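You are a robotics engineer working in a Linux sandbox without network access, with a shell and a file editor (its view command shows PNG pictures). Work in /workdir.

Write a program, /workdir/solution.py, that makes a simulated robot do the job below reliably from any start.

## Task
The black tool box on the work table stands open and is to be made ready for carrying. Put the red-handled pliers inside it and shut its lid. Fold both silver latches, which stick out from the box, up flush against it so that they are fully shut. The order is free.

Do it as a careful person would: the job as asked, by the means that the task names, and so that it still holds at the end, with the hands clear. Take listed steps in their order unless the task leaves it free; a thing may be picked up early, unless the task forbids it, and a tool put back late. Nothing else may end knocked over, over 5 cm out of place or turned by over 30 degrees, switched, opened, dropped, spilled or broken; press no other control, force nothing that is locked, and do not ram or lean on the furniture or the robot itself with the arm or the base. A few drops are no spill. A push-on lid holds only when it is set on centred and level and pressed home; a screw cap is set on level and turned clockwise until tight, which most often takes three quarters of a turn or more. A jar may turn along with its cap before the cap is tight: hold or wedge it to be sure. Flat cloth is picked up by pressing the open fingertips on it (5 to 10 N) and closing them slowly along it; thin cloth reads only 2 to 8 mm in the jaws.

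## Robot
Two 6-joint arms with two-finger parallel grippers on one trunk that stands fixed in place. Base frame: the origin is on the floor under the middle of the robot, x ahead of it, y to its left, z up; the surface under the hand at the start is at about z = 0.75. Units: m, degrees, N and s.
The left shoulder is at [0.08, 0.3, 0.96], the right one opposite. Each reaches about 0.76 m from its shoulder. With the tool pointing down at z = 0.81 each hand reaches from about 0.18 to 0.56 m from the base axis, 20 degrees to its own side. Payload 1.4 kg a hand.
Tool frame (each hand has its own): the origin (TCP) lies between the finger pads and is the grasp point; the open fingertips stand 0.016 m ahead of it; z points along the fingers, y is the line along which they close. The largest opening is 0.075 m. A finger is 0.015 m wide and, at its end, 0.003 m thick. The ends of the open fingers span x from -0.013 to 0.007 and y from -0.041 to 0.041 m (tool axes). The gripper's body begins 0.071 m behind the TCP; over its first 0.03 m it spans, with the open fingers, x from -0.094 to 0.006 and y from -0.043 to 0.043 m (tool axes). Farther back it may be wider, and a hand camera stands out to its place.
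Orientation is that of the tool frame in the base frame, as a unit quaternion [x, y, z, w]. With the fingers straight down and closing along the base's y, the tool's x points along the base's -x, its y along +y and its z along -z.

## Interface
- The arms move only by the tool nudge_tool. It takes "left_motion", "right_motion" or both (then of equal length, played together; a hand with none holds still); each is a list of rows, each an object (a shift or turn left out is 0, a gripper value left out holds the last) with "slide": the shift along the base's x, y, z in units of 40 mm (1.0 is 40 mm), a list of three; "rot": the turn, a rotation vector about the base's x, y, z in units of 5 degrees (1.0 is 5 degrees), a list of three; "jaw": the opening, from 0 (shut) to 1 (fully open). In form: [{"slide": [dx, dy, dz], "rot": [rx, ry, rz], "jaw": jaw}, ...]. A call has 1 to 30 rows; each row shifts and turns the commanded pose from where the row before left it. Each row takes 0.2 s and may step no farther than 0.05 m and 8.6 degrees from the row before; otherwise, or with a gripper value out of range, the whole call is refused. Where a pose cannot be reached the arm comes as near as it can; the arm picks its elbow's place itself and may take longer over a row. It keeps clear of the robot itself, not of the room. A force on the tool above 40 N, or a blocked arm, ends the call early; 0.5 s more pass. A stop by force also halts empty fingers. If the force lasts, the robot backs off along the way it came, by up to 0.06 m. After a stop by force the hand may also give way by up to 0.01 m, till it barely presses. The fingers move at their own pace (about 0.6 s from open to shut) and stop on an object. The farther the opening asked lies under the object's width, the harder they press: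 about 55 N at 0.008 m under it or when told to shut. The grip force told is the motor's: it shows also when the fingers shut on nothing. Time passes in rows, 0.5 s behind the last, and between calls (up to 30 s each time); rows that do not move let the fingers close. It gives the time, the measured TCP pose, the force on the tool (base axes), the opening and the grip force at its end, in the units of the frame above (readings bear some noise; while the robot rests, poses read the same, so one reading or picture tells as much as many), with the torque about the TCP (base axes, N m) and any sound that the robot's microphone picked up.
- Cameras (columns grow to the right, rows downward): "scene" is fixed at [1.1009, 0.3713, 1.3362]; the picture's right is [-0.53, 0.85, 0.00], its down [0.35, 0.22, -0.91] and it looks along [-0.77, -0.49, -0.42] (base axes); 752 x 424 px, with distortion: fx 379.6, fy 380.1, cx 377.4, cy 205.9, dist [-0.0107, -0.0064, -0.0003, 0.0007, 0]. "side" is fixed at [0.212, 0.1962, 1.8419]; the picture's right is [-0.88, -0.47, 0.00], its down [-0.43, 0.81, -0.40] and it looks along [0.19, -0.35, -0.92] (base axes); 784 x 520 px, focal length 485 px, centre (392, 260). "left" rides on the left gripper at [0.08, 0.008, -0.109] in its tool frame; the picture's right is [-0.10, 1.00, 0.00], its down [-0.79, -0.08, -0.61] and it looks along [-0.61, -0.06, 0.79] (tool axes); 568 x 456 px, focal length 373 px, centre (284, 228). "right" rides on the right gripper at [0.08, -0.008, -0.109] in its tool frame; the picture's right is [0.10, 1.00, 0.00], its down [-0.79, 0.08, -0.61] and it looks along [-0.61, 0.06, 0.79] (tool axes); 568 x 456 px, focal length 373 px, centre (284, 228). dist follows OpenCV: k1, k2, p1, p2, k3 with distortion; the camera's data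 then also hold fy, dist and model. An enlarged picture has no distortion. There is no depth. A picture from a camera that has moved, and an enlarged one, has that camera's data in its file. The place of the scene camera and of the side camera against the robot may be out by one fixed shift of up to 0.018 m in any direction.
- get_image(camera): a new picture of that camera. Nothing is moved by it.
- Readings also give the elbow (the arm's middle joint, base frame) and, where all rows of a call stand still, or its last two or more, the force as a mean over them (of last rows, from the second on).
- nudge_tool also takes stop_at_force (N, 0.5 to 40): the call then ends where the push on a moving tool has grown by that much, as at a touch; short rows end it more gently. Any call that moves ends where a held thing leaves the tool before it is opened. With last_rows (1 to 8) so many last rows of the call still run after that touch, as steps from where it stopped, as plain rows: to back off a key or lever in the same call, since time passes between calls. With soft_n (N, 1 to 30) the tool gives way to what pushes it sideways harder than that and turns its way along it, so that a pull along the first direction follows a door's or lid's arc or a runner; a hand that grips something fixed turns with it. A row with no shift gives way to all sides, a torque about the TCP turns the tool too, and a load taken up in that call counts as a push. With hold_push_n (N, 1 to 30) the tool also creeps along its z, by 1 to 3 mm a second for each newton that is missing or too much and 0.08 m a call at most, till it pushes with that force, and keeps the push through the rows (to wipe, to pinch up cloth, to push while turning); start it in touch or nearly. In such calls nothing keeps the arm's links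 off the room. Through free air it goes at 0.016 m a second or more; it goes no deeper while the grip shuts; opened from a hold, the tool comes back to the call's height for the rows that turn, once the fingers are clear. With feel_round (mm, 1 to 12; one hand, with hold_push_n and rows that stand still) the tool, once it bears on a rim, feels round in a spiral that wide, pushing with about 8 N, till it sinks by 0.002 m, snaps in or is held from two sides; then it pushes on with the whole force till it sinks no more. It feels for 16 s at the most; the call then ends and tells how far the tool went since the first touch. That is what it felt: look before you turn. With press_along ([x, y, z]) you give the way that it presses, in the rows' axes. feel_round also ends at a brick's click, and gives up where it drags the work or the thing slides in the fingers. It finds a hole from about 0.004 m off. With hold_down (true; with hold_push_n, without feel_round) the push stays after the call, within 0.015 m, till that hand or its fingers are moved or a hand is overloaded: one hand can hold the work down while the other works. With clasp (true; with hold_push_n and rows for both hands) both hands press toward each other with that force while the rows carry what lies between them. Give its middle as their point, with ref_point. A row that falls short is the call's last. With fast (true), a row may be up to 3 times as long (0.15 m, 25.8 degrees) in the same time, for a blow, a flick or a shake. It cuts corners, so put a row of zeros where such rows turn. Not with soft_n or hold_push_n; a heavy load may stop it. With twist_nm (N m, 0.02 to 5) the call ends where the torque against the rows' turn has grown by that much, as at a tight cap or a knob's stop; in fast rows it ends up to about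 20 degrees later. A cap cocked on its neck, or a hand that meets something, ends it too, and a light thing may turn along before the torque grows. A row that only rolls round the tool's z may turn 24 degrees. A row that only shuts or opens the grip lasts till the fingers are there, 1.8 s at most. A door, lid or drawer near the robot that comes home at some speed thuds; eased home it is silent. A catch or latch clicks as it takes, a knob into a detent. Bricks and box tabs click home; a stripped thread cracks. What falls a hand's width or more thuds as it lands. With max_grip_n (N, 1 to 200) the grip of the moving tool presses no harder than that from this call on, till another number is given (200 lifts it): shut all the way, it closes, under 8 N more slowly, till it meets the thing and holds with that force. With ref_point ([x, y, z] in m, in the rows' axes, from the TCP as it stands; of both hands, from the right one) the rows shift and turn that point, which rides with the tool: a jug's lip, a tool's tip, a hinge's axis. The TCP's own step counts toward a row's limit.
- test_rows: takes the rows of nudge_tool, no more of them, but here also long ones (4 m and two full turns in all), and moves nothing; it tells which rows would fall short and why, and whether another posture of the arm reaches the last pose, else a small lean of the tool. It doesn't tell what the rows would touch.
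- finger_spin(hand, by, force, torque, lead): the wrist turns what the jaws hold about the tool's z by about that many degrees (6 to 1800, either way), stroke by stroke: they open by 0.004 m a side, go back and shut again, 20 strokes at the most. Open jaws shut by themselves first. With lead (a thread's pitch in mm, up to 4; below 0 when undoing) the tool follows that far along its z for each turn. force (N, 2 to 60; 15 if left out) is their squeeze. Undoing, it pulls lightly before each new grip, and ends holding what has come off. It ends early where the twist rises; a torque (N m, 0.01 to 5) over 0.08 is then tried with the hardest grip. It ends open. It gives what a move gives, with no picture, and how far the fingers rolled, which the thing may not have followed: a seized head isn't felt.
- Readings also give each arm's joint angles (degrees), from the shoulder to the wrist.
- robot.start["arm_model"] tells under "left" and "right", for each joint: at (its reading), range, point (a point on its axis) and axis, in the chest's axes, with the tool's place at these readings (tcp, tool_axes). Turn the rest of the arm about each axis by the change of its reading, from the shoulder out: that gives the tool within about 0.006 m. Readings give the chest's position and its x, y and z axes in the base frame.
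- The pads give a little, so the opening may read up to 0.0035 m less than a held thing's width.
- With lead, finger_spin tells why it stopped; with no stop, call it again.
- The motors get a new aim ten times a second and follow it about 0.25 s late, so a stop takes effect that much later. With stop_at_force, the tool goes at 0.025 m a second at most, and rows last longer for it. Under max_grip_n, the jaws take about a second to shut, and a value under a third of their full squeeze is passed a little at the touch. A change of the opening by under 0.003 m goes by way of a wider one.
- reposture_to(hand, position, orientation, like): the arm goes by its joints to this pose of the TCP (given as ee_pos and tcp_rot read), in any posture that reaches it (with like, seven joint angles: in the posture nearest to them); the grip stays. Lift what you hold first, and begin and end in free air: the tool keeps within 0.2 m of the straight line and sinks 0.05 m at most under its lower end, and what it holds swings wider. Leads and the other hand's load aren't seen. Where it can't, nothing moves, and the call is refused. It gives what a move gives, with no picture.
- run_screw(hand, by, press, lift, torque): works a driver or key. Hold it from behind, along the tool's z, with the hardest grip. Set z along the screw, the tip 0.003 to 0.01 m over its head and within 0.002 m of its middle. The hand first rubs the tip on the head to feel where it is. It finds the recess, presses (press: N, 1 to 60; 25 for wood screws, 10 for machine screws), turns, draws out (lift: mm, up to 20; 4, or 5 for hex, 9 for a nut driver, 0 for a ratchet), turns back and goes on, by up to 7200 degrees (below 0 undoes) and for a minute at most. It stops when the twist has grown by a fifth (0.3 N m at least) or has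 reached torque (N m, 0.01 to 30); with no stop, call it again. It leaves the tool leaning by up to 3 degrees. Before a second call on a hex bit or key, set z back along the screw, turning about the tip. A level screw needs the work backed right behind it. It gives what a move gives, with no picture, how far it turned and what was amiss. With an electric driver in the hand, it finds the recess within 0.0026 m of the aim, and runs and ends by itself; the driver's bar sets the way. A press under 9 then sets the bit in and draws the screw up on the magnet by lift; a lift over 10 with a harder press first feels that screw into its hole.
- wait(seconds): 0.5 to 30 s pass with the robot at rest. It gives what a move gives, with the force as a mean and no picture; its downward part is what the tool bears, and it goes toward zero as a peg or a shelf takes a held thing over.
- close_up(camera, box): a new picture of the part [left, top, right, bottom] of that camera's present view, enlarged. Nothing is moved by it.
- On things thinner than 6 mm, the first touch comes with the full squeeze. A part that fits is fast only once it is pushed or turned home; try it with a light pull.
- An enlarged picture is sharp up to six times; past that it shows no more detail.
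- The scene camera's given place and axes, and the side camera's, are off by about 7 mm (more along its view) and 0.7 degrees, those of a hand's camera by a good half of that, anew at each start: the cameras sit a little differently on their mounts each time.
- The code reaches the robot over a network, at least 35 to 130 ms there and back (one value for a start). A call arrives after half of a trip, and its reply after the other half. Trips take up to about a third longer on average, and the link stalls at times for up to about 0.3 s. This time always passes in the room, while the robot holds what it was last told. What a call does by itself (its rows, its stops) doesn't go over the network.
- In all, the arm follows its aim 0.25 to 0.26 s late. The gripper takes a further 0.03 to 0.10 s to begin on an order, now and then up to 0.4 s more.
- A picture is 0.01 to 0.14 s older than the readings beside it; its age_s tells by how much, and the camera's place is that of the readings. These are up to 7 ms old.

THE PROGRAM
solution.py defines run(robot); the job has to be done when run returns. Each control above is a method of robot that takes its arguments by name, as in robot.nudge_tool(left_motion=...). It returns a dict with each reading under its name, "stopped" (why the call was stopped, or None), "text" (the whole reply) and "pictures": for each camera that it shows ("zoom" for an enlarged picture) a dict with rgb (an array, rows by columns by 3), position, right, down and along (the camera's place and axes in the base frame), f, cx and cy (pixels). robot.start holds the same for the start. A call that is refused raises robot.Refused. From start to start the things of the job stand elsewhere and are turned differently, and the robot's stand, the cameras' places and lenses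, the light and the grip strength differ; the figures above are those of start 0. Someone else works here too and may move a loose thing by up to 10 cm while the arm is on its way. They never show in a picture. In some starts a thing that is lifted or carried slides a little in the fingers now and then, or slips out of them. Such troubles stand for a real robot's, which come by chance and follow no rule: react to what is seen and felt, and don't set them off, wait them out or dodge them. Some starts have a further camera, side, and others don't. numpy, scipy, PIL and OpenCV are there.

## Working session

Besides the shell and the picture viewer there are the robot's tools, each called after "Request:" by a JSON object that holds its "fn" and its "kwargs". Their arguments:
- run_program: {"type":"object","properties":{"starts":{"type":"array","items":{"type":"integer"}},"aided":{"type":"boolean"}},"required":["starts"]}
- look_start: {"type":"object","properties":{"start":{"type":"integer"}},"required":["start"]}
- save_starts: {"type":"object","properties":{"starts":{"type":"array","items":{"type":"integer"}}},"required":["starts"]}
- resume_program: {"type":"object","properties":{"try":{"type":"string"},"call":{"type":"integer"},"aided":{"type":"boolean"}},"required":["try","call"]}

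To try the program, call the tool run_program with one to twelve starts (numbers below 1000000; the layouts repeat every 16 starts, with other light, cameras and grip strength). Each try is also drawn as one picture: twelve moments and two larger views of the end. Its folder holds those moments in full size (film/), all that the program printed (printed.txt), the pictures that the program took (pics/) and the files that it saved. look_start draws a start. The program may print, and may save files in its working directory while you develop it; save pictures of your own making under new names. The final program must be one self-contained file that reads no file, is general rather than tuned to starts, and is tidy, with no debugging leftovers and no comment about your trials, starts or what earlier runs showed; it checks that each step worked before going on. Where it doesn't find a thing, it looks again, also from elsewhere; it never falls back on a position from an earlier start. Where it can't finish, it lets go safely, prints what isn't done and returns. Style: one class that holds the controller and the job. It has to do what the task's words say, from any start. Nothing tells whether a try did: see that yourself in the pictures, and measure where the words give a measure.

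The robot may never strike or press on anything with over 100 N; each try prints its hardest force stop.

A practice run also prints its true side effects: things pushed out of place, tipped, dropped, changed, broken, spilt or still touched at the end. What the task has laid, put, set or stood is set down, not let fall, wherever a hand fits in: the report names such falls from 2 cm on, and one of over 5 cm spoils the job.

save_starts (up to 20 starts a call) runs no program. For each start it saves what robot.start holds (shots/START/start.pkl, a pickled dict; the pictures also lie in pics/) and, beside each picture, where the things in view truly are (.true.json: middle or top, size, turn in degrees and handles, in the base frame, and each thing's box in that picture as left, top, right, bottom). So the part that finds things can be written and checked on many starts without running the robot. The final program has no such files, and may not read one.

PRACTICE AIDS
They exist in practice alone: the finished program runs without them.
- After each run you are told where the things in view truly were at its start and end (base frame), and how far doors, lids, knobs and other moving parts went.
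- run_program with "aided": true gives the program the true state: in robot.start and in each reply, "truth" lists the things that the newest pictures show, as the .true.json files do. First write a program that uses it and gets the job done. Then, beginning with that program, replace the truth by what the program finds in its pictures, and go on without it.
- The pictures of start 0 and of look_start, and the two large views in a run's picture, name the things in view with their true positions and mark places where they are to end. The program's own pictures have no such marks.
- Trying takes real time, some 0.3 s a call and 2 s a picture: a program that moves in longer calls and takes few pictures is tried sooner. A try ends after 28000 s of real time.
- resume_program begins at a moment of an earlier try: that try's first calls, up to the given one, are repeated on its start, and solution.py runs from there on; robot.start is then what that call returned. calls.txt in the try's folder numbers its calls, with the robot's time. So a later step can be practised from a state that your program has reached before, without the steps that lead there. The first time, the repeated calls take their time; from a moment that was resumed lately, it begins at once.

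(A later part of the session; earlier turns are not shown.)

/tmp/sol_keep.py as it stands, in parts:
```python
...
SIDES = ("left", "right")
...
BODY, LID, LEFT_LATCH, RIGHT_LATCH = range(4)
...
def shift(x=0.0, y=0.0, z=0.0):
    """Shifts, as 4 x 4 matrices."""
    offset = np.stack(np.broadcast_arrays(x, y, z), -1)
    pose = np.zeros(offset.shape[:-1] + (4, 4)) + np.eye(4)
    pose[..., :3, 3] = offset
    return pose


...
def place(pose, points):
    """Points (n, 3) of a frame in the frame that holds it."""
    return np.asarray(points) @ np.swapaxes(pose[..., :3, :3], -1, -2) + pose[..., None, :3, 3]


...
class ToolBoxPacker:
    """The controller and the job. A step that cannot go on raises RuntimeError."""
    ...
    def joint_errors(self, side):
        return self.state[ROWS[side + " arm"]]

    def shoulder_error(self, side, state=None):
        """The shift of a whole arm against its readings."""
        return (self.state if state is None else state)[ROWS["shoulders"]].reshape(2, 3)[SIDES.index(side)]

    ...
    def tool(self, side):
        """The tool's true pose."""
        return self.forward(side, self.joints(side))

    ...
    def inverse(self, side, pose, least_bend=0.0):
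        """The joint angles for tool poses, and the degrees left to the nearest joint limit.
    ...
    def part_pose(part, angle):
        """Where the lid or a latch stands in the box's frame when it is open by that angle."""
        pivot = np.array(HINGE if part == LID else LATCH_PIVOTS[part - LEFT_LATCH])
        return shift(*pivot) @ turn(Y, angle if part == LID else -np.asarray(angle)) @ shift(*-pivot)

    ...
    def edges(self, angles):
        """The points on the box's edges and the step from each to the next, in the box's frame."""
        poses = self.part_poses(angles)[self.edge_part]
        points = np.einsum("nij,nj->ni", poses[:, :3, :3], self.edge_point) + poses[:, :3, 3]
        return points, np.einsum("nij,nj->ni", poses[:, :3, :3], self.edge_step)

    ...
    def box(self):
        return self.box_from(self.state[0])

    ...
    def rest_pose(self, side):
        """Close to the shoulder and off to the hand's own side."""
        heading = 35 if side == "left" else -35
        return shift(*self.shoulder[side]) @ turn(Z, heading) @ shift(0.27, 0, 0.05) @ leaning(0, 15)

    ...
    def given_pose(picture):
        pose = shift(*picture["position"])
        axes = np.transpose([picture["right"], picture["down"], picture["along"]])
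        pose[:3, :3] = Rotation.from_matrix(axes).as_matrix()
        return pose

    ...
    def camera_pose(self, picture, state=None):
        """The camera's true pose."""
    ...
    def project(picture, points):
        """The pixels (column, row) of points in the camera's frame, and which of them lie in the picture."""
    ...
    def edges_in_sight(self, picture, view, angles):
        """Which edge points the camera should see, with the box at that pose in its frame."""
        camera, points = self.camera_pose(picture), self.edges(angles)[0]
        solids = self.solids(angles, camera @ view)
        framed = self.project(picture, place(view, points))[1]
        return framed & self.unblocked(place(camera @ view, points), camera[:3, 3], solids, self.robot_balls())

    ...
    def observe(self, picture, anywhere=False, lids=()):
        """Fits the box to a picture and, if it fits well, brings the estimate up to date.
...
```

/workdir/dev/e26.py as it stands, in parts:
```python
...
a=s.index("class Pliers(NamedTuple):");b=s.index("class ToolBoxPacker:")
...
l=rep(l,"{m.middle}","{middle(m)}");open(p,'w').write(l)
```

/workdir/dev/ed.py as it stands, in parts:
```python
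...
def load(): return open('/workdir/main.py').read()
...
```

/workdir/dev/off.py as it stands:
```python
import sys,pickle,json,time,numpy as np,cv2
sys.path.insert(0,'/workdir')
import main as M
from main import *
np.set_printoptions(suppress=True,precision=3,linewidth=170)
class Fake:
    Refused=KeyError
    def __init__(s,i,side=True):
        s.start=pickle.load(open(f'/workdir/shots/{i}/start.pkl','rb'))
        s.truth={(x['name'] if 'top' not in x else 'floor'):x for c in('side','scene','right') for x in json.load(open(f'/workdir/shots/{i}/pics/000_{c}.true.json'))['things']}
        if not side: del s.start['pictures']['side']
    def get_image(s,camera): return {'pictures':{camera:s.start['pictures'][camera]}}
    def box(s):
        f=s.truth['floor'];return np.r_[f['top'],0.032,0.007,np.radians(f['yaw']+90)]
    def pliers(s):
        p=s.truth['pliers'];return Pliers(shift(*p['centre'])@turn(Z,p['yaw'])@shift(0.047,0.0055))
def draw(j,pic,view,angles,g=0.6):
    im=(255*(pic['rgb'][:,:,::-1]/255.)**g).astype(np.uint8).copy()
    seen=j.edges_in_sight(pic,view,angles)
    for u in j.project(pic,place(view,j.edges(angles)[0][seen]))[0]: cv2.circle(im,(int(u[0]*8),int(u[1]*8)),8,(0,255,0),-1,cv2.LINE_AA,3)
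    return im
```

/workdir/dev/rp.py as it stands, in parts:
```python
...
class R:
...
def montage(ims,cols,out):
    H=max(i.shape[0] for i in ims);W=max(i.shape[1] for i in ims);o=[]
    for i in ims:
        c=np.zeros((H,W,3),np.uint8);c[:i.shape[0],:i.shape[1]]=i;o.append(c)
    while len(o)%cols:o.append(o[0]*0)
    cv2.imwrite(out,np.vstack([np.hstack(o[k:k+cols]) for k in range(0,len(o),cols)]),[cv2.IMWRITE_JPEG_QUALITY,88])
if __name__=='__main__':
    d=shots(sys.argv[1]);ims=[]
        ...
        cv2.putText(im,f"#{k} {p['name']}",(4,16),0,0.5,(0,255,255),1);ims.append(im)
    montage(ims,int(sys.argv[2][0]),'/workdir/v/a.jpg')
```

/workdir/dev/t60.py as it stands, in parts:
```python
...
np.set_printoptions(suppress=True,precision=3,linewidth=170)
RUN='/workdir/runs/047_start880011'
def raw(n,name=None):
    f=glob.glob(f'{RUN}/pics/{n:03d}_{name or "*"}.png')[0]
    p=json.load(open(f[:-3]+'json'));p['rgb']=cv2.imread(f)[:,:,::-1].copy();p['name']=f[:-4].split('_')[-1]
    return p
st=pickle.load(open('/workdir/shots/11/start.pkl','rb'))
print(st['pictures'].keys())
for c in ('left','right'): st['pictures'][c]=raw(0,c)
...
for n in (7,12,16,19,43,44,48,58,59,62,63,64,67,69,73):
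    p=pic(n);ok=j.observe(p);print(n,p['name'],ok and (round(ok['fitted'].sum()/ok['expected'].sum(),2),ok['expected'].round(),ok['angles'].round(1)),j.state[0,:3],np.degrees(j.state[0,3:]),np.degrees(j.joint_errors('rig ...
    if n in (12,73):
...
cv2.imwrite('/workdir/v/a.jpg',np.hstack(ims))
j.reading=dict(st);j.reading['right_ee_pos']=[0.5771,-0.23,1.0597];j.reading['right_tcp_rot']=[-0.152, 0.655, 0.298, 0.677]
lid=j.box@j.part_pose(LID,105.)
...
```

```bash
cd /workdir/dev && cat > t61.py <<'EOF'
import sys,json,glob,time,pickle,copy
from rp import *
np.set_printoptions(suppress=True,precision=3,linewidth=170)
RUN='/workdir/runs/047_start880011'
def raw(n,name=None):
    f=glob.glob(f'{RUN}/pics/{n:03d}_{name or "*"}.png')[0]
    p=json.load(open(f[:-3]+'json'));p['rgb']=cv2.imread(f)[:,:,::-1].copy();p['name']=f[:-4].split('_')[-1]
    return p
st=pickle.load(open('/workdir/shots/11/start.pkl','rb'))
for c in ('left','right'): st['pictures'][c]=raw(0,c)
j=ToolBoxPacker(R(st))
j.reading=dict(st)
def setarm(side,T):
    j.reading[side+'_ee_pos']=T[:3,3];j.reading[side+'_tcp_rot']=Rotation.from_matrix(T[:3,:3]).as_quat()
def pic(n):
    p=raw(n);p['given']=j.given_pose(p)
    for s in SIDES: setarm(s,j.rest_pose(s))
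    if p['name'] in SIDES:
        T=p['given']@inv(j.lens_mounts[p['name']]);setarm(p['name'],T)
        p['joints']=j.inverse(p['name'],shift(*j.shoulder_error(p['name']))@T)[0]
    p['light']=cv2.GaussianBlur(np.log(p['rgb'].astype(np.float32).mean(2)+12),(0,0),0.7)
    return p
def tips():
    r=dict(j.reading)
    j.reading['right_ee_pos']=[0.5771,-0.23,1.0597];j.reading['right_tcp_rot']=[-0.152, 0.655, 0.298, 0.677]
    T=inv(j.box@j.part_pose(LID,105.))@j.tool('right');j.reading=r
    return place(T,[(-0.003,-0.0375,0.016),(-0.003,0.0375,0.016)]).ravel()
def show(p):
    im=(255*(p['rgb'][:,:,::-1]/255.)**.7).astype(np.uint8)
    view=inv(j.camera_pose(p))@j.box
    seen=j.edges_in_sight(p,view,j.angles)
    for u in j.project(p,place(view,j.edges(j.angles)[0][seen]))[0]: cv2.circle(im,(int(u[0]+.5),int(u[1]+.5)),1,(0,255,0),-1)
    return im
if __name__=='__main__':
    j.observe(pic(6),True)
    for n in (7,16,43,44,58,59,63,64,69):
        p=pic(n);ok=j.observe(p);print(n,p['name'],ok and round(ok['fitted'].sum()/ok['expected'].sum(),2),j.state[0,:3],np.degrees(j.state[0,3:]))
    pickle.dump((j.state,j.covariance),open('/tmp/s61.pkl','wb'))
    print('before',tips())
    S,C=j.state.copy(),j.covariance.copy();ims=[show(pic(73))]
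    for seed in range(8):
        j.state,j.covariance=S.copy(),C.copy();j.rng=np.random.default_rng(seed);j.last_look['right']=pic(12)['joints']
        p=pic(73);ok=j.observe(p)
        print(seed,ok and (round(ok['fitted'].sum()/ok['expected'].sum(),2),round(ok['support']),ok['expected'].round()),np.degrees(j.joint_errors('right')),tips())
        ims.append(show(p))
    montage(ims,3,'/workdir/v/a.jpg')
EOF
export OMP_NUM_THREADS=1; time python t61.py
```

```text
7 scene 0.75 [0.544 0.069 0.769] [  1.906   0.28  -44.473]
16 left 0.76 [0.551 0.071 0.764] [  1.966   0.149 -44.469]
43 side 0.94 [0.551 0.071 0.764] [  1.943   0.13  -44.476]
44 scene 0.74 [0.551 0.071 0.764] [  1.977   0.149 -44.488]
58 side 0.94 [0.551 0.071 0.764] [  1.969   0.154 -44.489]
59 scene 0.75 [0.551 0.071 0.765] [  1.985   0.153 -44.485]
63 side 0.87 [0.551 0.071 0.765] [  1.971   0.147 -44.494]
64 scene 0.77 [0.551 0.071 0.765] [  1.962   0.147 -44.501]
69 left 0.69 [0.552 0.071 0.764] [  2.008   0.092 -44.517]
before [-0.108 -0.176  0.228 -0.102 -0.166  0.153]
0 (np.float64(0.7), 358, array([ 574., 1197.,    0.,    0.])) [ 0.512  0.577  0.792  0.273 -0.352  0.935] [-0.107 -0.184  0.224 -0.103 -0.174  0.15 ]
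1 (np.float64(0.71), 367, array([ 566., 1200.,    0.,    0.])) [ 0.523  0.593  0.81   0.262 -0.344  0.951] [-0.107 -0.184  0.224 -0.104 -0.175  0.15 ]
2 (np.float64(0.7), 355, array([ 566., 1200.,    0.,    0.])) [ 0.52   0.587  0.804  0.271 -0.353  0.952] [-0.107 -0.184  0.224 -0.103 -0.175  0.15 ]
3 (np.float64(0.7), 355, array([ 566., 1200.,    0.,    0.])) [ 0.52   0.587  0.804  0.271 -0.353  0.952] [-0.107 -0.184  0.224 -0.103 -0.175  0.15 ]
4 (np.float64(0.71), 367, array([ 574., 1197.,    0.,    0.])) [ 0.517  0.581  0.797  0.275 -0.357  0.941] [-0.107 -0.184  0.224 -0.103 -0.174  0.15 ]
5 (np.float64(0.7), 357, array([ 566., 1197.,    0.,    0.])) [ 0.522  0.591  0.807  0.276 -0.346  0.949] [-0.107 -0.184  0.224 -0.104 -0.174  0.15 ]
6 (np.float64(0.7), 355, array([ 566., 1200.,    0.,    0.])) [ 0.52   0.587  0.804  0.271 -0.353  0.952] [-0.107 -0.184  0.224 -0.103 -0.175  0.15 ]
7 (np.float64(0.7), 355, array([ 566., 1200.,    0.,    0.])) [ 0.52   0.587  0.804  0.271 -0.353  0.952] [-0.107 -0.184  0.224 -0.103 -0.175  0.15 ]
real	0m35.469s
user	0m33.574s
sys	0m1.575s
```

View /workdir/v/a.jpg

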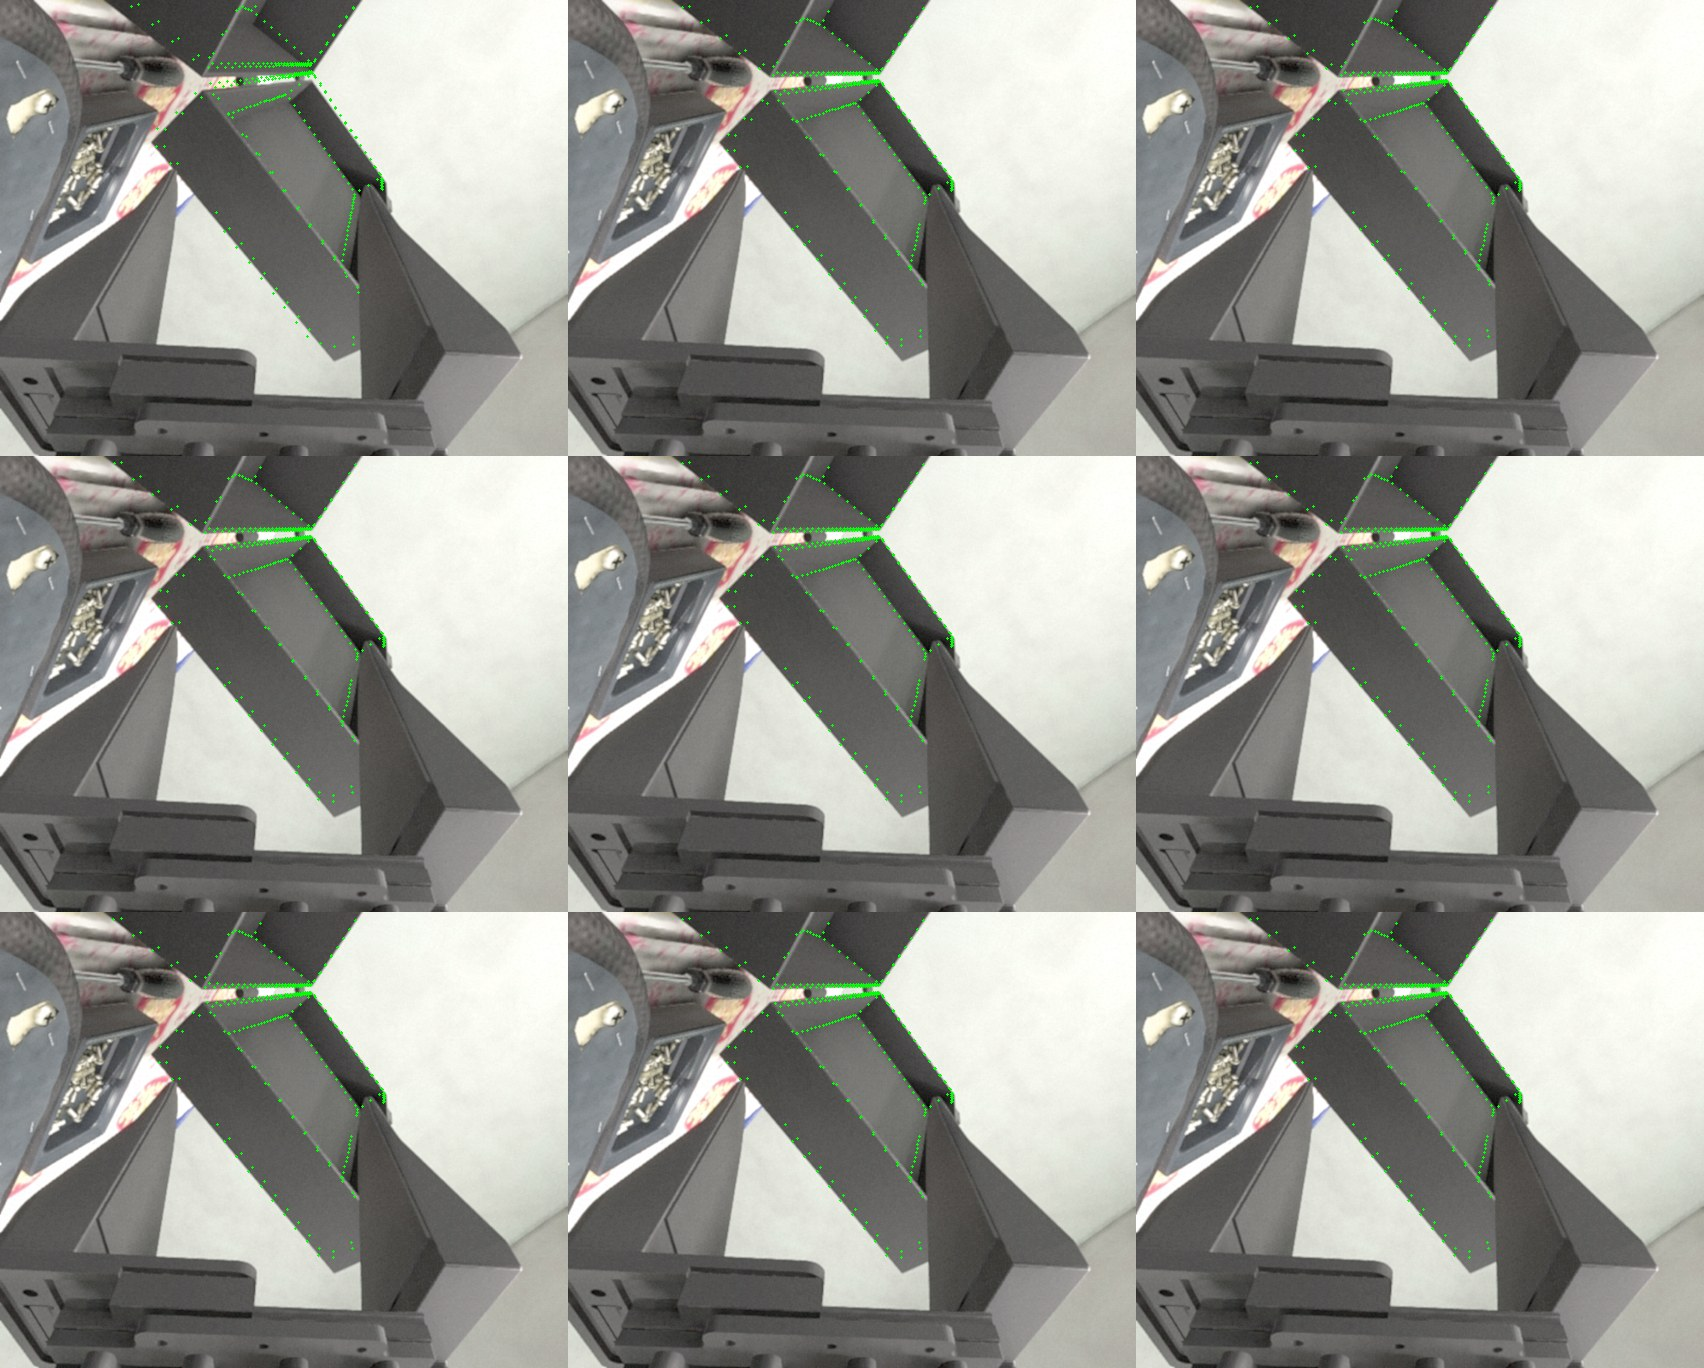

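```bash
cd /workdir && cat > solution.py <<'EOF'
def run(robot):
    s = robot.start
    print([l for l in s["text"].split("\n") if l.startswith(("right", "time", "stop", "heard"))])
    print(s["text"][:600])
    for c in ("right", "side", "scene"):
        robot.get_image(camera=c)
EOF
```

```text
(no output)
```

Request:
{"fn": "resume_program", "kwargs": {"try": "047_start880011", "call": 59}}

```text
start 880011: the program ran to its end; ended at 181 s after 3 calls; force stops 0; side effects: none; picture: runs/049_start880011/film.png
truly, at the start (base frame, m): pliers middle [0.239, -0.085, 0.758], turned 3.0 degrees; tool box top [0.552, 0.07, 0.76], turned -135.0 degrees; tool box lid middle [0.672, -0.059, 0.975], turned to 105.0 degrees (shut 0.0, open 105.0); left catch middle [0.536, 0.236, 0.841], turned to 100.0 degrees (shut 0.0, open 100.0); right catch middle [0.381, 0.081, 0.835], turned to 100.0 degrees (shut 0.0, open 100.0); screw middle [0.551, -0.316, 0.821], turned -135.0 degrees; chair seat middle [0.467, -0.492, 0.79], turned -135.0 degrees; screw middle [0.643, -0.192, 0.769], turned 156.0 degrees; tool box middle [0.55, 0.069, 0.82], turned -135.0 degrees; screw middle [0.661, -0.197, 0.771], turned -19.0 degrees; screw middle [0.67, -0.206, 0.77], turned -131.0 degrees; screw middle [0.688, -0.225, 0.769], turned 87.0 degrees; screw middle [0.679, -0.2, 0.771], turned -158.0 degrees; screw middle [0.673, -0.181, 0.767], turned 75.0 degrees; screw middle [0.701, -0.237, 0.766], turned 21.0 degrees; screw middle [0.68, -0.172, 0.766], turned -104.0 degrees
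truly, at the end (base frame, m): pliers middle [0.51, 0.056, 0.767], turned -141.0 degrees; tool box top [0.552, 0.07, 0.76], turned -135.0 degrees; tool box lid middle [0.672, -0.059, 0.975], turned to 105.0 degrees (shut 0.0, open 105.0); left catch middle [0.536, 0.236, 0.841], turned to 100.0 degrees (shut 0.0, open 100.0); right catch middle [0.381, 0.081, 0.835], turned to 100.0 degrees (shut 0.0, open 100.0); screw middle [0.701, -0.237, 0.766], turned 21.0 degrees; screw middle [0.704, -0.217, 0.767], turned 54.0 degrees; screw tray middle [0.7, -0.207, 0.77], turned -135.0 degrees; screw middle [0.709, -0.253, 0.766], turned 165.0 degrees; washer middle [0.721, -0.223, 0.763], turned -115.0 degrees; screw middle [0.731, -0.253, 0.766], turned -41.0 degrees; screw middle [0.731, -0.264, 0.766], turned 123.0 degrees; screw middle [0.738, -0.233, 0.766], turned 89.0 degrees; chair seat middle [0.467, -0.492, 0.79], turned -135.0 degrees; tool box middle [0.55, 0.069, 0.82], turned -135.0 degrees
truly, parts that move: tool box lid turns from 0 (shut) to 105 (open) degrees: 105 at the start, 105 to 105 on the way, 105 at the end; left catch turns from 0 (shut) to 100 (open) degrees: 100 at the start, 100 to 100 on the way, 100 at the end; right catch turns from 0 (shut) to 100 (open) degrees: 100 at the start, 100 to 100 on the way, 100 at the end; gas lift column slides from 0 (shut) to 100 (open) mm: 100 at the start, 100 to 100 on the way, 100 at the end; tension knob turns from 0 (shut) to 2160 (open) degrees: 720 at the start, 720 to 720 on the way, 720 at the end; rocking housing turns from 0 (shut) to 12 (open) degrees: -0 at the start, -0 to -0 on the way, -0 at the end
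['time_s: 180.7', 'right_ee_pos: [0.5079, -0.2354, 1.0367]', 'right_tcp_rot: [-0.186, 0.666, 0.354, 0.63]', 'right_force: [-4.1, 0.6, 0.7]', 'right_ft_torque: [0.02, 0.09, 0.03]', 'right_grip_width: 0.0749', 'right_gripper_force: 0.0', 'right_joint angles: [-10.3, 10.4, 0.0, 130.8, -55.6, 34.9, 17.4]', 'right_elbow: [0.1261, -0.312, 1.2199]', "right joints allow a turn about the tool's z of: [100.0, -130.0]"]
time_s: 180.7
left_ee_pos: [0.2905, 0.4573, 1.0048]
left_tcp_rot: [-0.314, 0.94, 0.02, 0.127]
left_force: [2.9, 0.4, 1.7]
left_ft_torque: [0.04, 0.02, -0.04]
left_grip_width: 0.018
left_gripper_force: 0.1
left_joint angles: [-35.8, -2.3, 0.0, 100.5, 67.1, 87.8, 1.4]
left_elbow: [0.068, 0.3061, 1.2242]
right_ee_pos: [0.5079, -0.2354, 1.0367]
right_tcp_rot: [-0.186, 0.666, 0.354, 0.63]
right_force: [-4.1, 0.6, 0.7]
right_ft_torque: [0.02, 0.09, 0.03]
right_grip_width: 0.0749
right_gripper_force: 0.0
right_joint angles: [-10.3, 10.4, 0.0, 130.8, -55.6, 34.9, 17.4]
right_elbow: [0.1261, -0.312, 1.
```

```bash
cd /workdir && cp dev/main_v37.py solution.py; ls runs | tail -2
```

```text
048_start880011
049_start880011
```

```bash
cd /workdir && ls runs/049_start880011/pics; cd dev; cat > t62.py <<'EOF'
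from t61 import *
import t61
j.state,j.covariance=pickle.load(open('/tmp/s61.pkl','rb'));j.box_found=True
j.last_look['right']=pic(12)['joints']
def tp(pos,q):
    r=dict(j.reading)
    j.reading['right_ee_pos']=pos;j.reading['right_tcp_rot']=q
    T=inv(j.box@j.part_pose(LID,105.))@j.tool('right');j.reading=r
    print(T[:3,2],T[:3,1],place(T,[(-0.003,-0.0375,0.016),(-0.003,0.0375,0.016)]).ravel())
A=[0.5079, -0.2354, 1.0367],[-0.186, 0.666, 0.354, 0.63];B=[0.5771,-0.23,1.0597],[-0.152, 0.655, 0.298, 0.677]
p=pic(73);j.observe(p);tp(*A);tp(*B)
t61.RUN='/workdir/runs/049_start880011'
ims=[]
for f in sorted(glob.glob(t61.RUN+'/pics/*.png')):
    n=int(f.split('/')[-1][:3])
    if n==0: continue
    p=pic(n);ims.append(show(p));ok=j.observe(p);print(f,ok and (round(ok['fitted'].sum()/ok['expected'].sum(),2),ok['expected'].round()));tp(*A)
    if p['name']=='right': ims.append(show(p))
montage(ims,2,'/workdir/v/a.jpg')
EOF
export OMP_NUM_THREADS=1; python t62.py
```

```text
076_right.json
076_right.png
077_side.json
077_side.png
078_scene.json
078_scene.png
[0.014 1.    0.001] [-0.014  0.002 -1.   ] [-0.073 -0.233  0.183 -0.074 -0.233  0.108]
[-0.068  0.99   0.126] [ 0.047  0.129 -0.991] [-0.107 -0.184  0.224 -0.103 -0.174  0.15 ]
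/workdir/runs/049_start880011/pics/076_right.png None
[0.014 1.    0.001] [-0.014  0.002 -1.   ] [-0.073 -0.233  0.183 -0.074 -0.233  0.108]
/workdir/runs/049_start880011/pics/077_side.png (np.float64(0.94), array([1419., 1661.,   59.,   60.]))
[0.014 1.    0.001] [-0.014  0.002 -1.   ] [-0.073 -0.233  0.183 -0.074 -0.233  0.108]
/workdir/runs/049_start880011/pics/078_scene.png (np.float64(0.75), array([1503., 1285.,   65.,   47.]))
[0.014 1.    0.001] [-0.014  0.002 -1.   ] [-0.073 -0.233  0.183 -0.074 -0.233  0.108]
```

View /workdir/v/a.jpg

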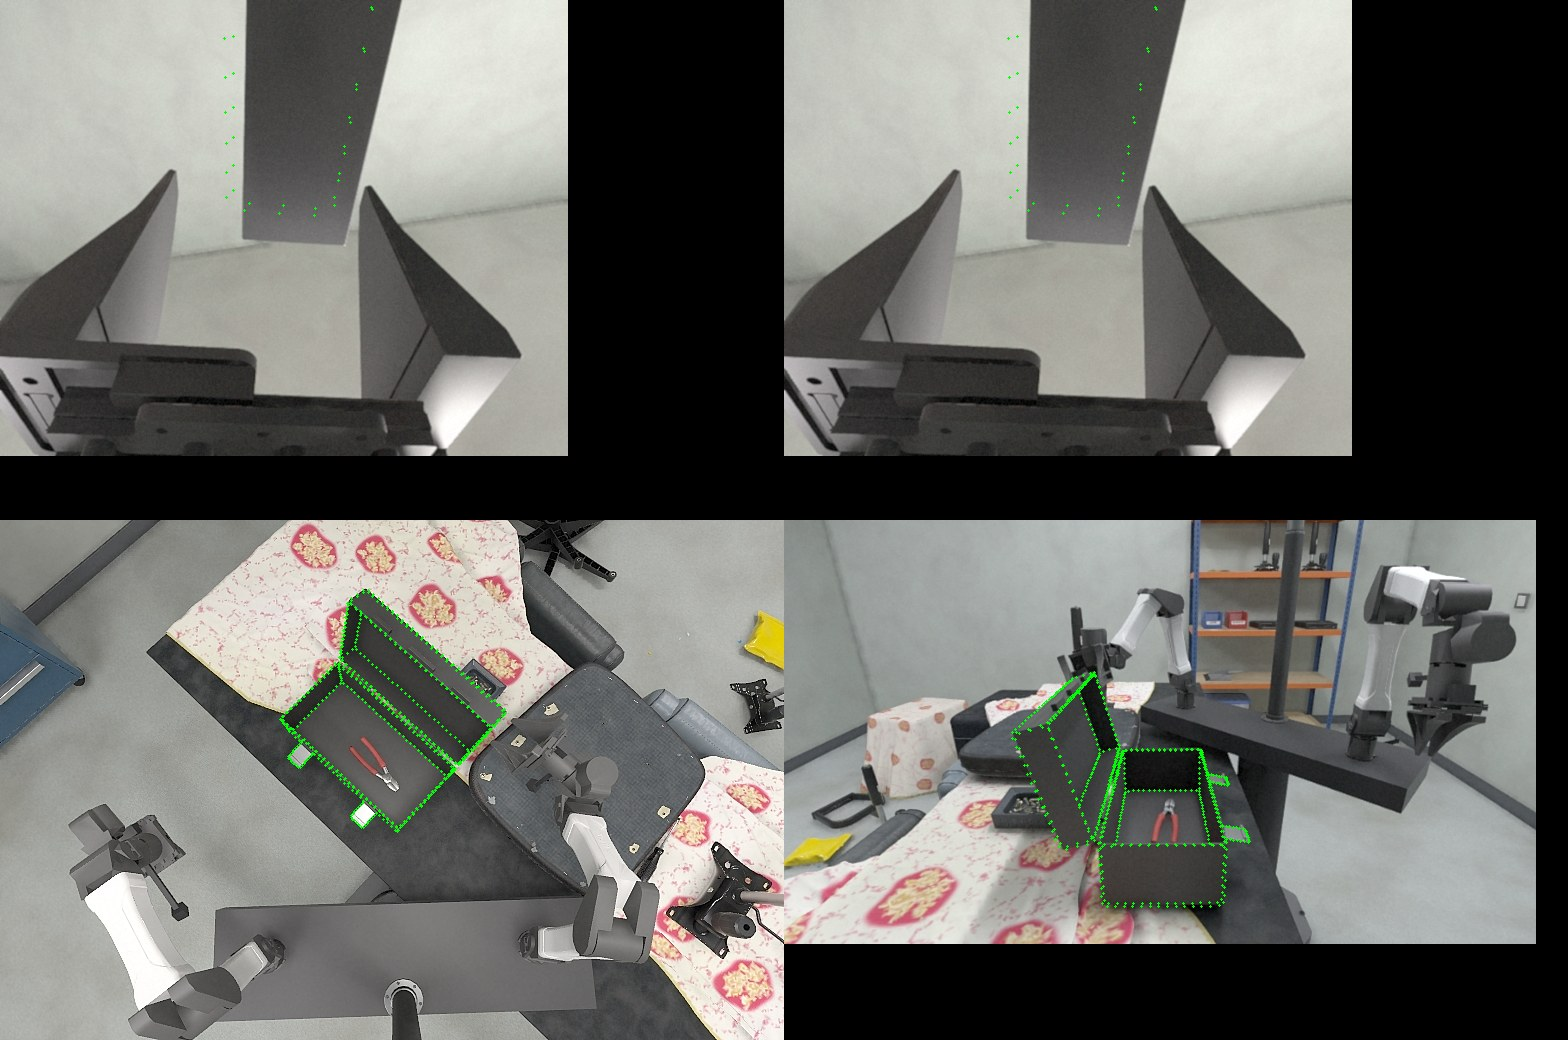

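```bash
cd /workdir && sed -n 298,348p main.py; for f in $(ls runs/0{3[0-9],4[0-3]}_start*/log.txt 2>/dev/null); do grep -B2 -E "^ *(lower_lid|draw_lid) " $f | grep -E " t[0-9]" | tail -2 | awk -v f=$f '{print substr(f,6,14), $0}' | cut -c1-190 | tail -1; done | sed 's/  */ /g' | tail -70
```

```text
                    edges += [(part, (*a, rim), (*b, rim)), (part, (*a, far), (*b, far)), (part, (*a, rim), (*a, far))]
        solids.append((LID, "handle", (-0.008, -0.075, LID_TOP + 0.022), (0.008, 0.075, LID_TOP + 0.038)))
        for part, pivot in zip((LEFT_LATCH, RIGHT_LATCH), LATCH_PIVOTS):
            low, high = np.add(LATCH_PLATE, pivot)
            solids.append((part, PART_NAMES[part], low, high))
            x = (low[X] + high[X]) / 2
            corners = [(x, low[Y], low[Z]), (x, low[Y], high[Z]), (x, high[Y], high[Z]), (x, high[Y], low[Z])]
            edges += [(part, a, b) for a, b in zip(corners, corners[1:])]
        self.solid_part, self.solid_name, low, high = (np.array(column) for column in zip(*solids))
        self.solid_frame, self.solid_half = shift(*((low + high) / 2).T), abs(high - low) / 2
        starts, steps, parts, numbers = [], [], [], []
        for number, (part, a, b) in enumerate(edges):
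            count = int(norm(np.subtract(b, a)) / (0.014 if part <= LID else 0.006))
            starts.append(np.linspace(a, b, 2 * count + 1)[1::2])
            steps += [np.subtract(b, a) / count] * count
            parts += [part] * count
            numbers += [number] * count
        self.edge_point, self.edge_step = np.vstack(starts), np.array(steps)
        self.edge_part, self.edge_number = np.array(parts), np.array(numbers)

    @staticmethod
    def part_pose(part, angle):
        """Where the lid or a latch stands in the box's frame when it is open by that angle."""
        pivot = np.array(HINGE if part == LID else LATCH_PIVOTS[part - LEFT_LATCH])
        return shift(*pivot) @ turn(Y, angle if part == LID else -np.asarray(angle)) @ shift(*-pivot)

    def part_poses(self, angles):
        return np.array([np.eye(4)] + [self.part_pose(part, angles[part]) for part in range(LID, RIGHT_LATCH + 1)])

    def edges(self, angles):
        """The points on the box's edges and the step from each to the next, in the box's frame."""
        poses = self.part_poses(angles)[self.edge_part]
        points = np.einsum("nij,nj->ni", poses[:, :3, :3], self.edge_point) + poses[:, :3, 3]
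        return points, np.einsum("nij,nj->ni", poses[:, :3, :3], self.edge_step)

    @staticmethod
    def box_from(vector):
        x, y, z, roll, pitch, yaw = np.moveaxis(vector, -1, 0)
        return shift(x, y, z) @ turn(Z, np.degrees(yaw)) @ turn(Y, np.degrees(pitch)) @ turn(X, np.degrees(roll))

    @property
    def box(self):
        return self.box_from(self.state[0])

    @property
    def table(self):
        """The table's height: that of the box's lower end."""
        if not self.box_found:
            return TABLE
        return place(self.box, [(0, -LENGTH, BOTTOM), (0, LENGTH, BOTTOM)])[:, Z].min()

030_start255/l r t168.6 n7 tip [ 0.183 -0.156 0.292] err [-4. -2. 5.] [ 0. -0.4 0.3] trim [ 3. 1. -2.] F [-5.1, -0.2, 0.6] T [0.03, -0.02, 0.09] w 0.075 | lid 105.0 L 100.0 R 100.0 
030_start259/l r t135.4 n7 tip [ 0.178 -0.157 0.271] err [-4. -0. 2.] [ 0.1 -0.3 0.1] trim [ 4. -2. -1.] F [-5.5, 0.7, 0.6] T [-0.01, -0.08, 0.05] w 0.0745 | lid 105.0 L 100.0 R 100.0
030_start260/l r t161.3 n7 tip [ 0.179 -0.158 0.297] err [-3. -1. 4.] [ 0.2 -0.3 0.3] trim [-2. 1. 4.] F [-6.5, 0.2, 0.0] T [0.02, -0.03, 0.03] w 0.075 | lid 105.0 L 100.0 R 100.0 b
030_start261/l r t165.6 n7 tip [ 0.185 -0.157 0.291] err [-2. -1. 3.] [ 0.4 -0.1 0.2] trim [ 2. -3. -2.] F [-7.3, -0.8, 1.2] T [0.04, -0.06, 0.04] w 0.0749 | lid 105.0 L 100.0 R 100.0
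030_start262/l r t188.2 n7 tip [ 0.054 -0.155 0.283] err [-3. -2. 3.] [-0. 0.1 0.1] trim [-0. 3. -5.] F [-10.6, -2.0, -3.0] T [0.05, 0.04, 0.07] w 0.0749 | lid 62.3 L 100.0 R 100.0
030_start263/l r t178.8 n7 tip [ 0.182 -0.156 0.299] err [-2. -1. 3.] [ 0.4 -0.3 0.3] trim [ 1. -1. 7.] F [-7.7, -0.7, -0.1] T [0.03, -0.03, 0.06] w 0.075 | lid 105.0 L 100.0 R 100.0
030_start264/l r t172.4 n7 tip [ 0.182 -0.156 0.293] err [-2. -1. 6.] [ 0.3 -0.3 0.3] trim [ 1. 0. -2.] F [-6.5, -0.7, 0.0] T [0.08, -0.06, 0.06] w 0.0748 | lid 105.0 L 100.0 R 100.0
030_start265/l r t286.9 n7 tip [ 0.184 -0.158 0.293] err [-2. -1. 4.] [ 0.3 -0.1 0.2] trim [ 2. -3. -0.] F [-6.0, 0.0, 0.5] T [0.03, -0.01, 0.05] w 0.0749 | lid 105.0 L 100.0 R 100.0 
030_start266/l r t167.3 n7 tip [ 0.181 -0.157 0.292] err [-3. -1. 2.] [ 0.2 -0.4 0.2] trim [0. 0. 0.] F [-4.7, 0.3, -0.8] T [0.05, -0.02, 0.06] w 0.075 | lid 105.0 L 100.0 R 100.0 box
030_start268/l r t197.5 n7 tip [ 0.043 -0.161 0.292] err [-3. -2. 7.] [ 0.2 -0.2 0.3] trim [-0. -0. 2.] F [-1.7, -1.2, 0.7] T [0.01, 0.11, 0.06] w 0.075 | lid 60.0 L 100.0 R 100.0 bo
030_start269/l r t165.8 n7 tip [ 0.183 -0.157 0.293] err [-2. -0. 4.] [ 0.2 -0.3 0.1] trim [ 2. -2. -1.] F [-5.4, 0.2, -0.5] T [0.04, -0.04, 0.06] w 0.075 | lid 105.0 L 100.0 R 100.0 
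032_start263/l r t285.0 n7 tip [ 0.182 -0.155 0.293] err [-3. 1. 3.] [ 0.3 -0.3 0.2] trim [ 3. -2. 1.] F [-5.7, -0.5, 0.1] T [0.01, -0.06, 0.02] w 0.075 | lid 105.0 L 100.0 R 100.0 
032_start265/l r t271.7 n7 tip [ 0.181 -0.156 0.293] err [-1. -0. 3.] [ 0.3 -0.3 0.1] trim [0. 0. 0.] F [-5.1, -0.1, -0.2] T [-0.03, -0.01, 0.04] w 0.0749 | lid 105.0 L 100.0 R 100.0 
032_start267/l r t245.8 n7 tip [ 0.18 -0.156 0.296] err [-3. -1. 1.] [-0.8 -0.2 0.6] trim [1. 1. 6.] F [-4.2, -0.1, -0.9] T [0.01, 0.0, 0.08] w 0.0751 | lid 105.0 L 100.0 R 100.0 box
032_start270/l r t514.4 n7 tip [ 0.177 -0.155 0.273] err [-2. 2. 3.] [ 0.5 -0.1 -0.1] trim [ 2. -2. 0.] F [-5.0, 1.6, 0.4] T [-0.01, -0.02, 0.06] w 0.075 | lid 105.0 L 100.0 R 100.0 
032_start271/l r t155.9 n7 tip [ 0.184 -0.158 0.292] err [-3. -1. 3.] [ 0. -0.4 0.2] trim [ 2. -3. -1.] F [-7.0, 0.2, 0.5] T [0.03, -0.05, 0.04] w 0.075 | lid 105.0 L 100.0 R 100.0 b
032_start272/l r t136.3 n7 tip [ 0.175 -0.156 0.272] err [-3. -0. 5.] [-0.1 -0.1 -0. ] trim [ 1. 1. -3.] F [-5.8, 0.5, 0.2] T [-0.01, -0.04, 0.07] w 0.0746 | lid 105.0 L 100.0 R 100.0
032_start273/l r t159.5 n7 tip [ 0.185 -0.158 0.291] err [-3. -1. 2.] [ 0.5 -0.2 0.1] trim [ 3. -3. -0.] F [-6.3, 0.7, 0.7] T [0.02, -0.01, 0.07] w 0.075 | lid 105.0 L 100.0 R 100.0 b
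032_start275/l r t132.2 n7 tip [ 0.176 -0.155 0.274] err [-2. 0. 5.] [0.1 0. 0.3] trim [ 2. -0. -1.] F [-4.7, 1.1, -0.4] T [0.0, -0.04, 0.05] w 0.075 | lid 105.0 L 100.0 R 100.0 box 
032_start276/l r t165.6 n7 tip [ 0.184 -0.157 0.292] err [-3. -1. 5.] [ 0.2 -0.2 0.4] trim [ 3. -3. -3.] F [-7.6, -0.4, -0.2] T [-0.03, -0.01, 0.02] w 0.0749 | lid 105.0 L 100.0 R 100
032_start277/l r t154.5 n7 tip [ 0.185 -0.158 0.293] err [-3. -2. 5.] [ 0.5 -0.1 -0.1] trim [ 3. -3. -1.] F [-6.3, -0.2, -0.2] T [0.03, -0.08, 0.07] w 0.0751 | lid 105.0 L 100.0 R 100.
032_start278/l r t187.6 n7 tip [ 0.062 -0.154 0.302] err [-1. -3. 4.] [ 0.1 -0. 0.1] trim [-3. 3. 10.] F [-10.6, -2.5, -2.3] T [0.02, -0.08, 0.04] w 0.0748 | lid 64.1 L 100.0 R 100.
032_start281/l r t281.4 n7 tip [ 0.182 -0.157 0.293] err [-3. -0. 3.] [ 0.7 -0. 0.3] trim [ 2. -1. 0.] F [-5.6, 0.0, -1.6] T [0.05, -0.03, 0.08] w 0.075 | lid 105.0 L 100.0 R 100.0 
033_start267/l r t172.1 n7 tip [ 0.182 -0.154 0.292] err [-2. -0. 3.] [-0.1 -0.5 0.2] trim [ 2. 1. -0.] F [-6.5, -0.8, 0.1] T [-0.01, -0.03, 0.05] w 0.0751 | lid 105.0 L 100.0 R 100.
033_start279/l r t158.5 n7 tip [ 0.182 -0.157 0.294] err [-3. -1. 3.] [ 0.3 -0.3 0.2] trim [ 2. -0. 2.] F [-3.4, -0.4, 1.0] T [0.05, -0.03, 0.05] w 0.0751 | lid 105.0 L 100.0 R 100.0
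033_start280/l r t167.1 n7 tip [ 0.185 -0.156 0.293] err [-2. -0. 5.] [ 0.3 -0.3 0.3] trim [ 3. -3. -1.] F [-7.5, 0.1, 0.5] T [0.05, -0.05, 0.06] w 0.0745 | lid 105.0 L 100.0 R 100.0 
033_start282/l r t349.2 n7 tip [ 0.181 -0.157 0.291] err [-3. 6. -2.] [-1.3 0.6 1.5] trim [ 1. -7. 4.] F [-5.7, 0.3, -0.8] T [-0.02, -0.06, 0.06] w 0.0751 | lid 105.0 L 100.0 R 100.
033_start283/l r t171.8 n7 tip [ 0.182 -0.158 0.297] err [-4. -0. 3.] [-0.2 -0.2 0.2] trim [ 2. -2. 5.] F [-3.8, 0.5, -0.1] T [0.03, -0.03, 0.05] w 0.0751 | lid 105.0 L 100.0 R 100.0
033_start284/l r t191.2 n7 tip [ 0.052 -0.155 0.296] err [-2. -1. 2.] [-0.2 0.2 0.2] trim [-2. 3. 8.] F [-11.0, -1.5, -2.9] T [0.04, 0.07, 0.08] w 0.0752 | lid 61.0 L 100.0 R 100.0
033_start285/l r t162.4 n7 tip [ 0.183 -0.155 0.292] err [-3. -1. 4.] [ 0.2 -0.4 0.5] trim [ 3. 0. -1.] F [-5.1, 0.4, 0.2] T [-0.01, 0.02, 0.07] w 0.075 | lid 105.0 L 100.0 R 100.0 b
033_start286/l r t149.3 n7 tip [ 0.176 -0.159 0.271] err [-3. -1. 3.] [-0.2 -0.4 0.3] trim [-0. -2. -2.] F [-4.1, 0.8, 0.2] T [0.01, -0.03, 0.05] w 0.0746 | lid 105.0 L 100.0 R 100.0 
033_start287/l r t414.9 n7 tip [ 0.183 -0.156 0.294] err [-0. -2. 5.] [-0.1 -0.6 0.2] trim [0. 0. 0.] F [-5.6, 0.8, 0.4] T [0.0, -0.02, 0.09] w 0.075 | lid 105.0 L 100.0 R 100.0 box [
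033_start295/l r t296.1 n7 tip [ 0.184 -0.158 0.289] err [-3. -2. 0.] [ 0. -0.2 0.2] trim [ 3. -2. 0.] F [-5.6, 0.1, -1.0] T [-0.02, -0.09, -0.02] w 0.0749 | lid 105.0 L 100.0 R 100
033_start297/l r t276.9 n7 tip [ 0.183 -0.157 0.29 ] err [-2. -0. -1.] [ 0.1 -0.2 0.1] trim [ 1. -2. 2.] F [-9.4, 0.5, 0.2] T [0.01, -0.07, 0.03] w 0.0751 | lid 105.0 L 100.0 R 100.0 
033_start299/l r t171.0 n7 tip [ 0.182 -0.158 0.294] err [-3. -1. 3.] [ 0.1 -0. 0. ] trim [ 1. -2. 1.] F [-4.6, -0.7, -0.4] T [0.05, -0.04, 0.02] w 0.075 | lid 105.0 L 100.0 R 100.0
034_start294/l r t196.2 n7 tip [ 0.047 -0.158 0.289] err [ 0. -2. 3.] [ 0.3 -0. 0.1] trim [-3. 2. 3.] F [-15.7, -1.8, -2.7] T [0.02, -0.03, 0.03] w 0.075 | lid 61.1 L 100.0 R 100.0
034_start297/l r t282.0 n7 tip [ 0.181 -0.156 0.294] err [-3. -0. 6.] [ 0.3 -0.1 0.3] trim [ 2. 0. -1.] F [-9.3, -0.8, -0.4] T [0.04, -0.04, 0.03] w 0.0751 | lid 105.0 L 100.0 R 100.
034_start300/l r t303.4 n7 tip [ 0.04 -0.16 0.283] err [-2. -2. 3.] [0.2 0.1 0.1] trim [ 1. 0. -1.] F [-12.8, -2.0, -3.0] T [0.03, -0.01, 0.06] w 0.0749 | lid 58.8 L 100.0 R 100.0 b
034_start301/l r t160.6 n7 tip [ 0.182 -0.156 0.293] err [-3. -2. 5.] [ 0.5 -0.2 -0.1] trim [ 2. 2. -1.] F [-6.4, 0.4, -0.3] T [0.03, -0.06, -0.01] w 0.0749 | lid 105.0 L 100.0 R 100.
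034_start303/l r t259.4 n7 tip [ 0.186 -0.158 0.292] err [-3. -2. 5.] [-0.3 0. 0.3] trim [ 3. -3. -3.] F [-5.2, -0.1, 0.4] T [0.09, 0.01, 0.07] w 0.075 | lid 105.0 L 100.0 R 100.0 b
034_start304/l r t184.5 n7 tip [ 0.177 -0.155 0.272] err [-3. 1. 2.] [-0. -0.3 0.3] trim [ 4. -2. -0.] F [-4.9, 1.6, 1.0] T [0.02, -0.02, 0.04] w 0.0745 | lid 105.0 L 100.0 R 100.0 
034_start310/l r t186.7 n7 tip [ 0.049 -0.161 0.286] err [-4. -3. 4.] [ 0.1 -0.2 0.3] trim [ 2. -0. -1.] F [-13.5, -2.7, -3.3] T [0.01, 0.01, 0.04] w 0.0745 | lid 60.6 L 100.0 R 100.0
034_start316/l r t180.4 n7 tip [ 0.055 -0.158 0.29 ] err [-3. -1. 3.] [0.1 0.3 0.2] trim [0. 0. 0.] F [-13.0, -2.2, -1.9] T [-0.04, 0.05, -0.02] w 0.0749 | lid 62.8 L 100.0 R 100.0 box
039_start70707 r t204.1 n7 tip [ 0.181 -0.154 0.291] err [-2. -0. 3.] [ 0.2 -0.5 -0. ] trim [ 2. 1. -1.] F [-7.1, 0.2, -0.8] T [0.05, -0.01, 0.06] w 0.0749 | lid 105.0 L 100.0 R 100.0
040_start70707 r t224.3 n7 tip [ 0.183 -0.158 0.293] err [-4. -2. 4.] [ 0.5 -0.3 0.1] trim [ 3. -2. -0.] F [-6.5, -0.9, 0.3] T [0.01, -0.03, 0.01] w 0.0749 | lid 105.0 L 100.0 R 100.0
```

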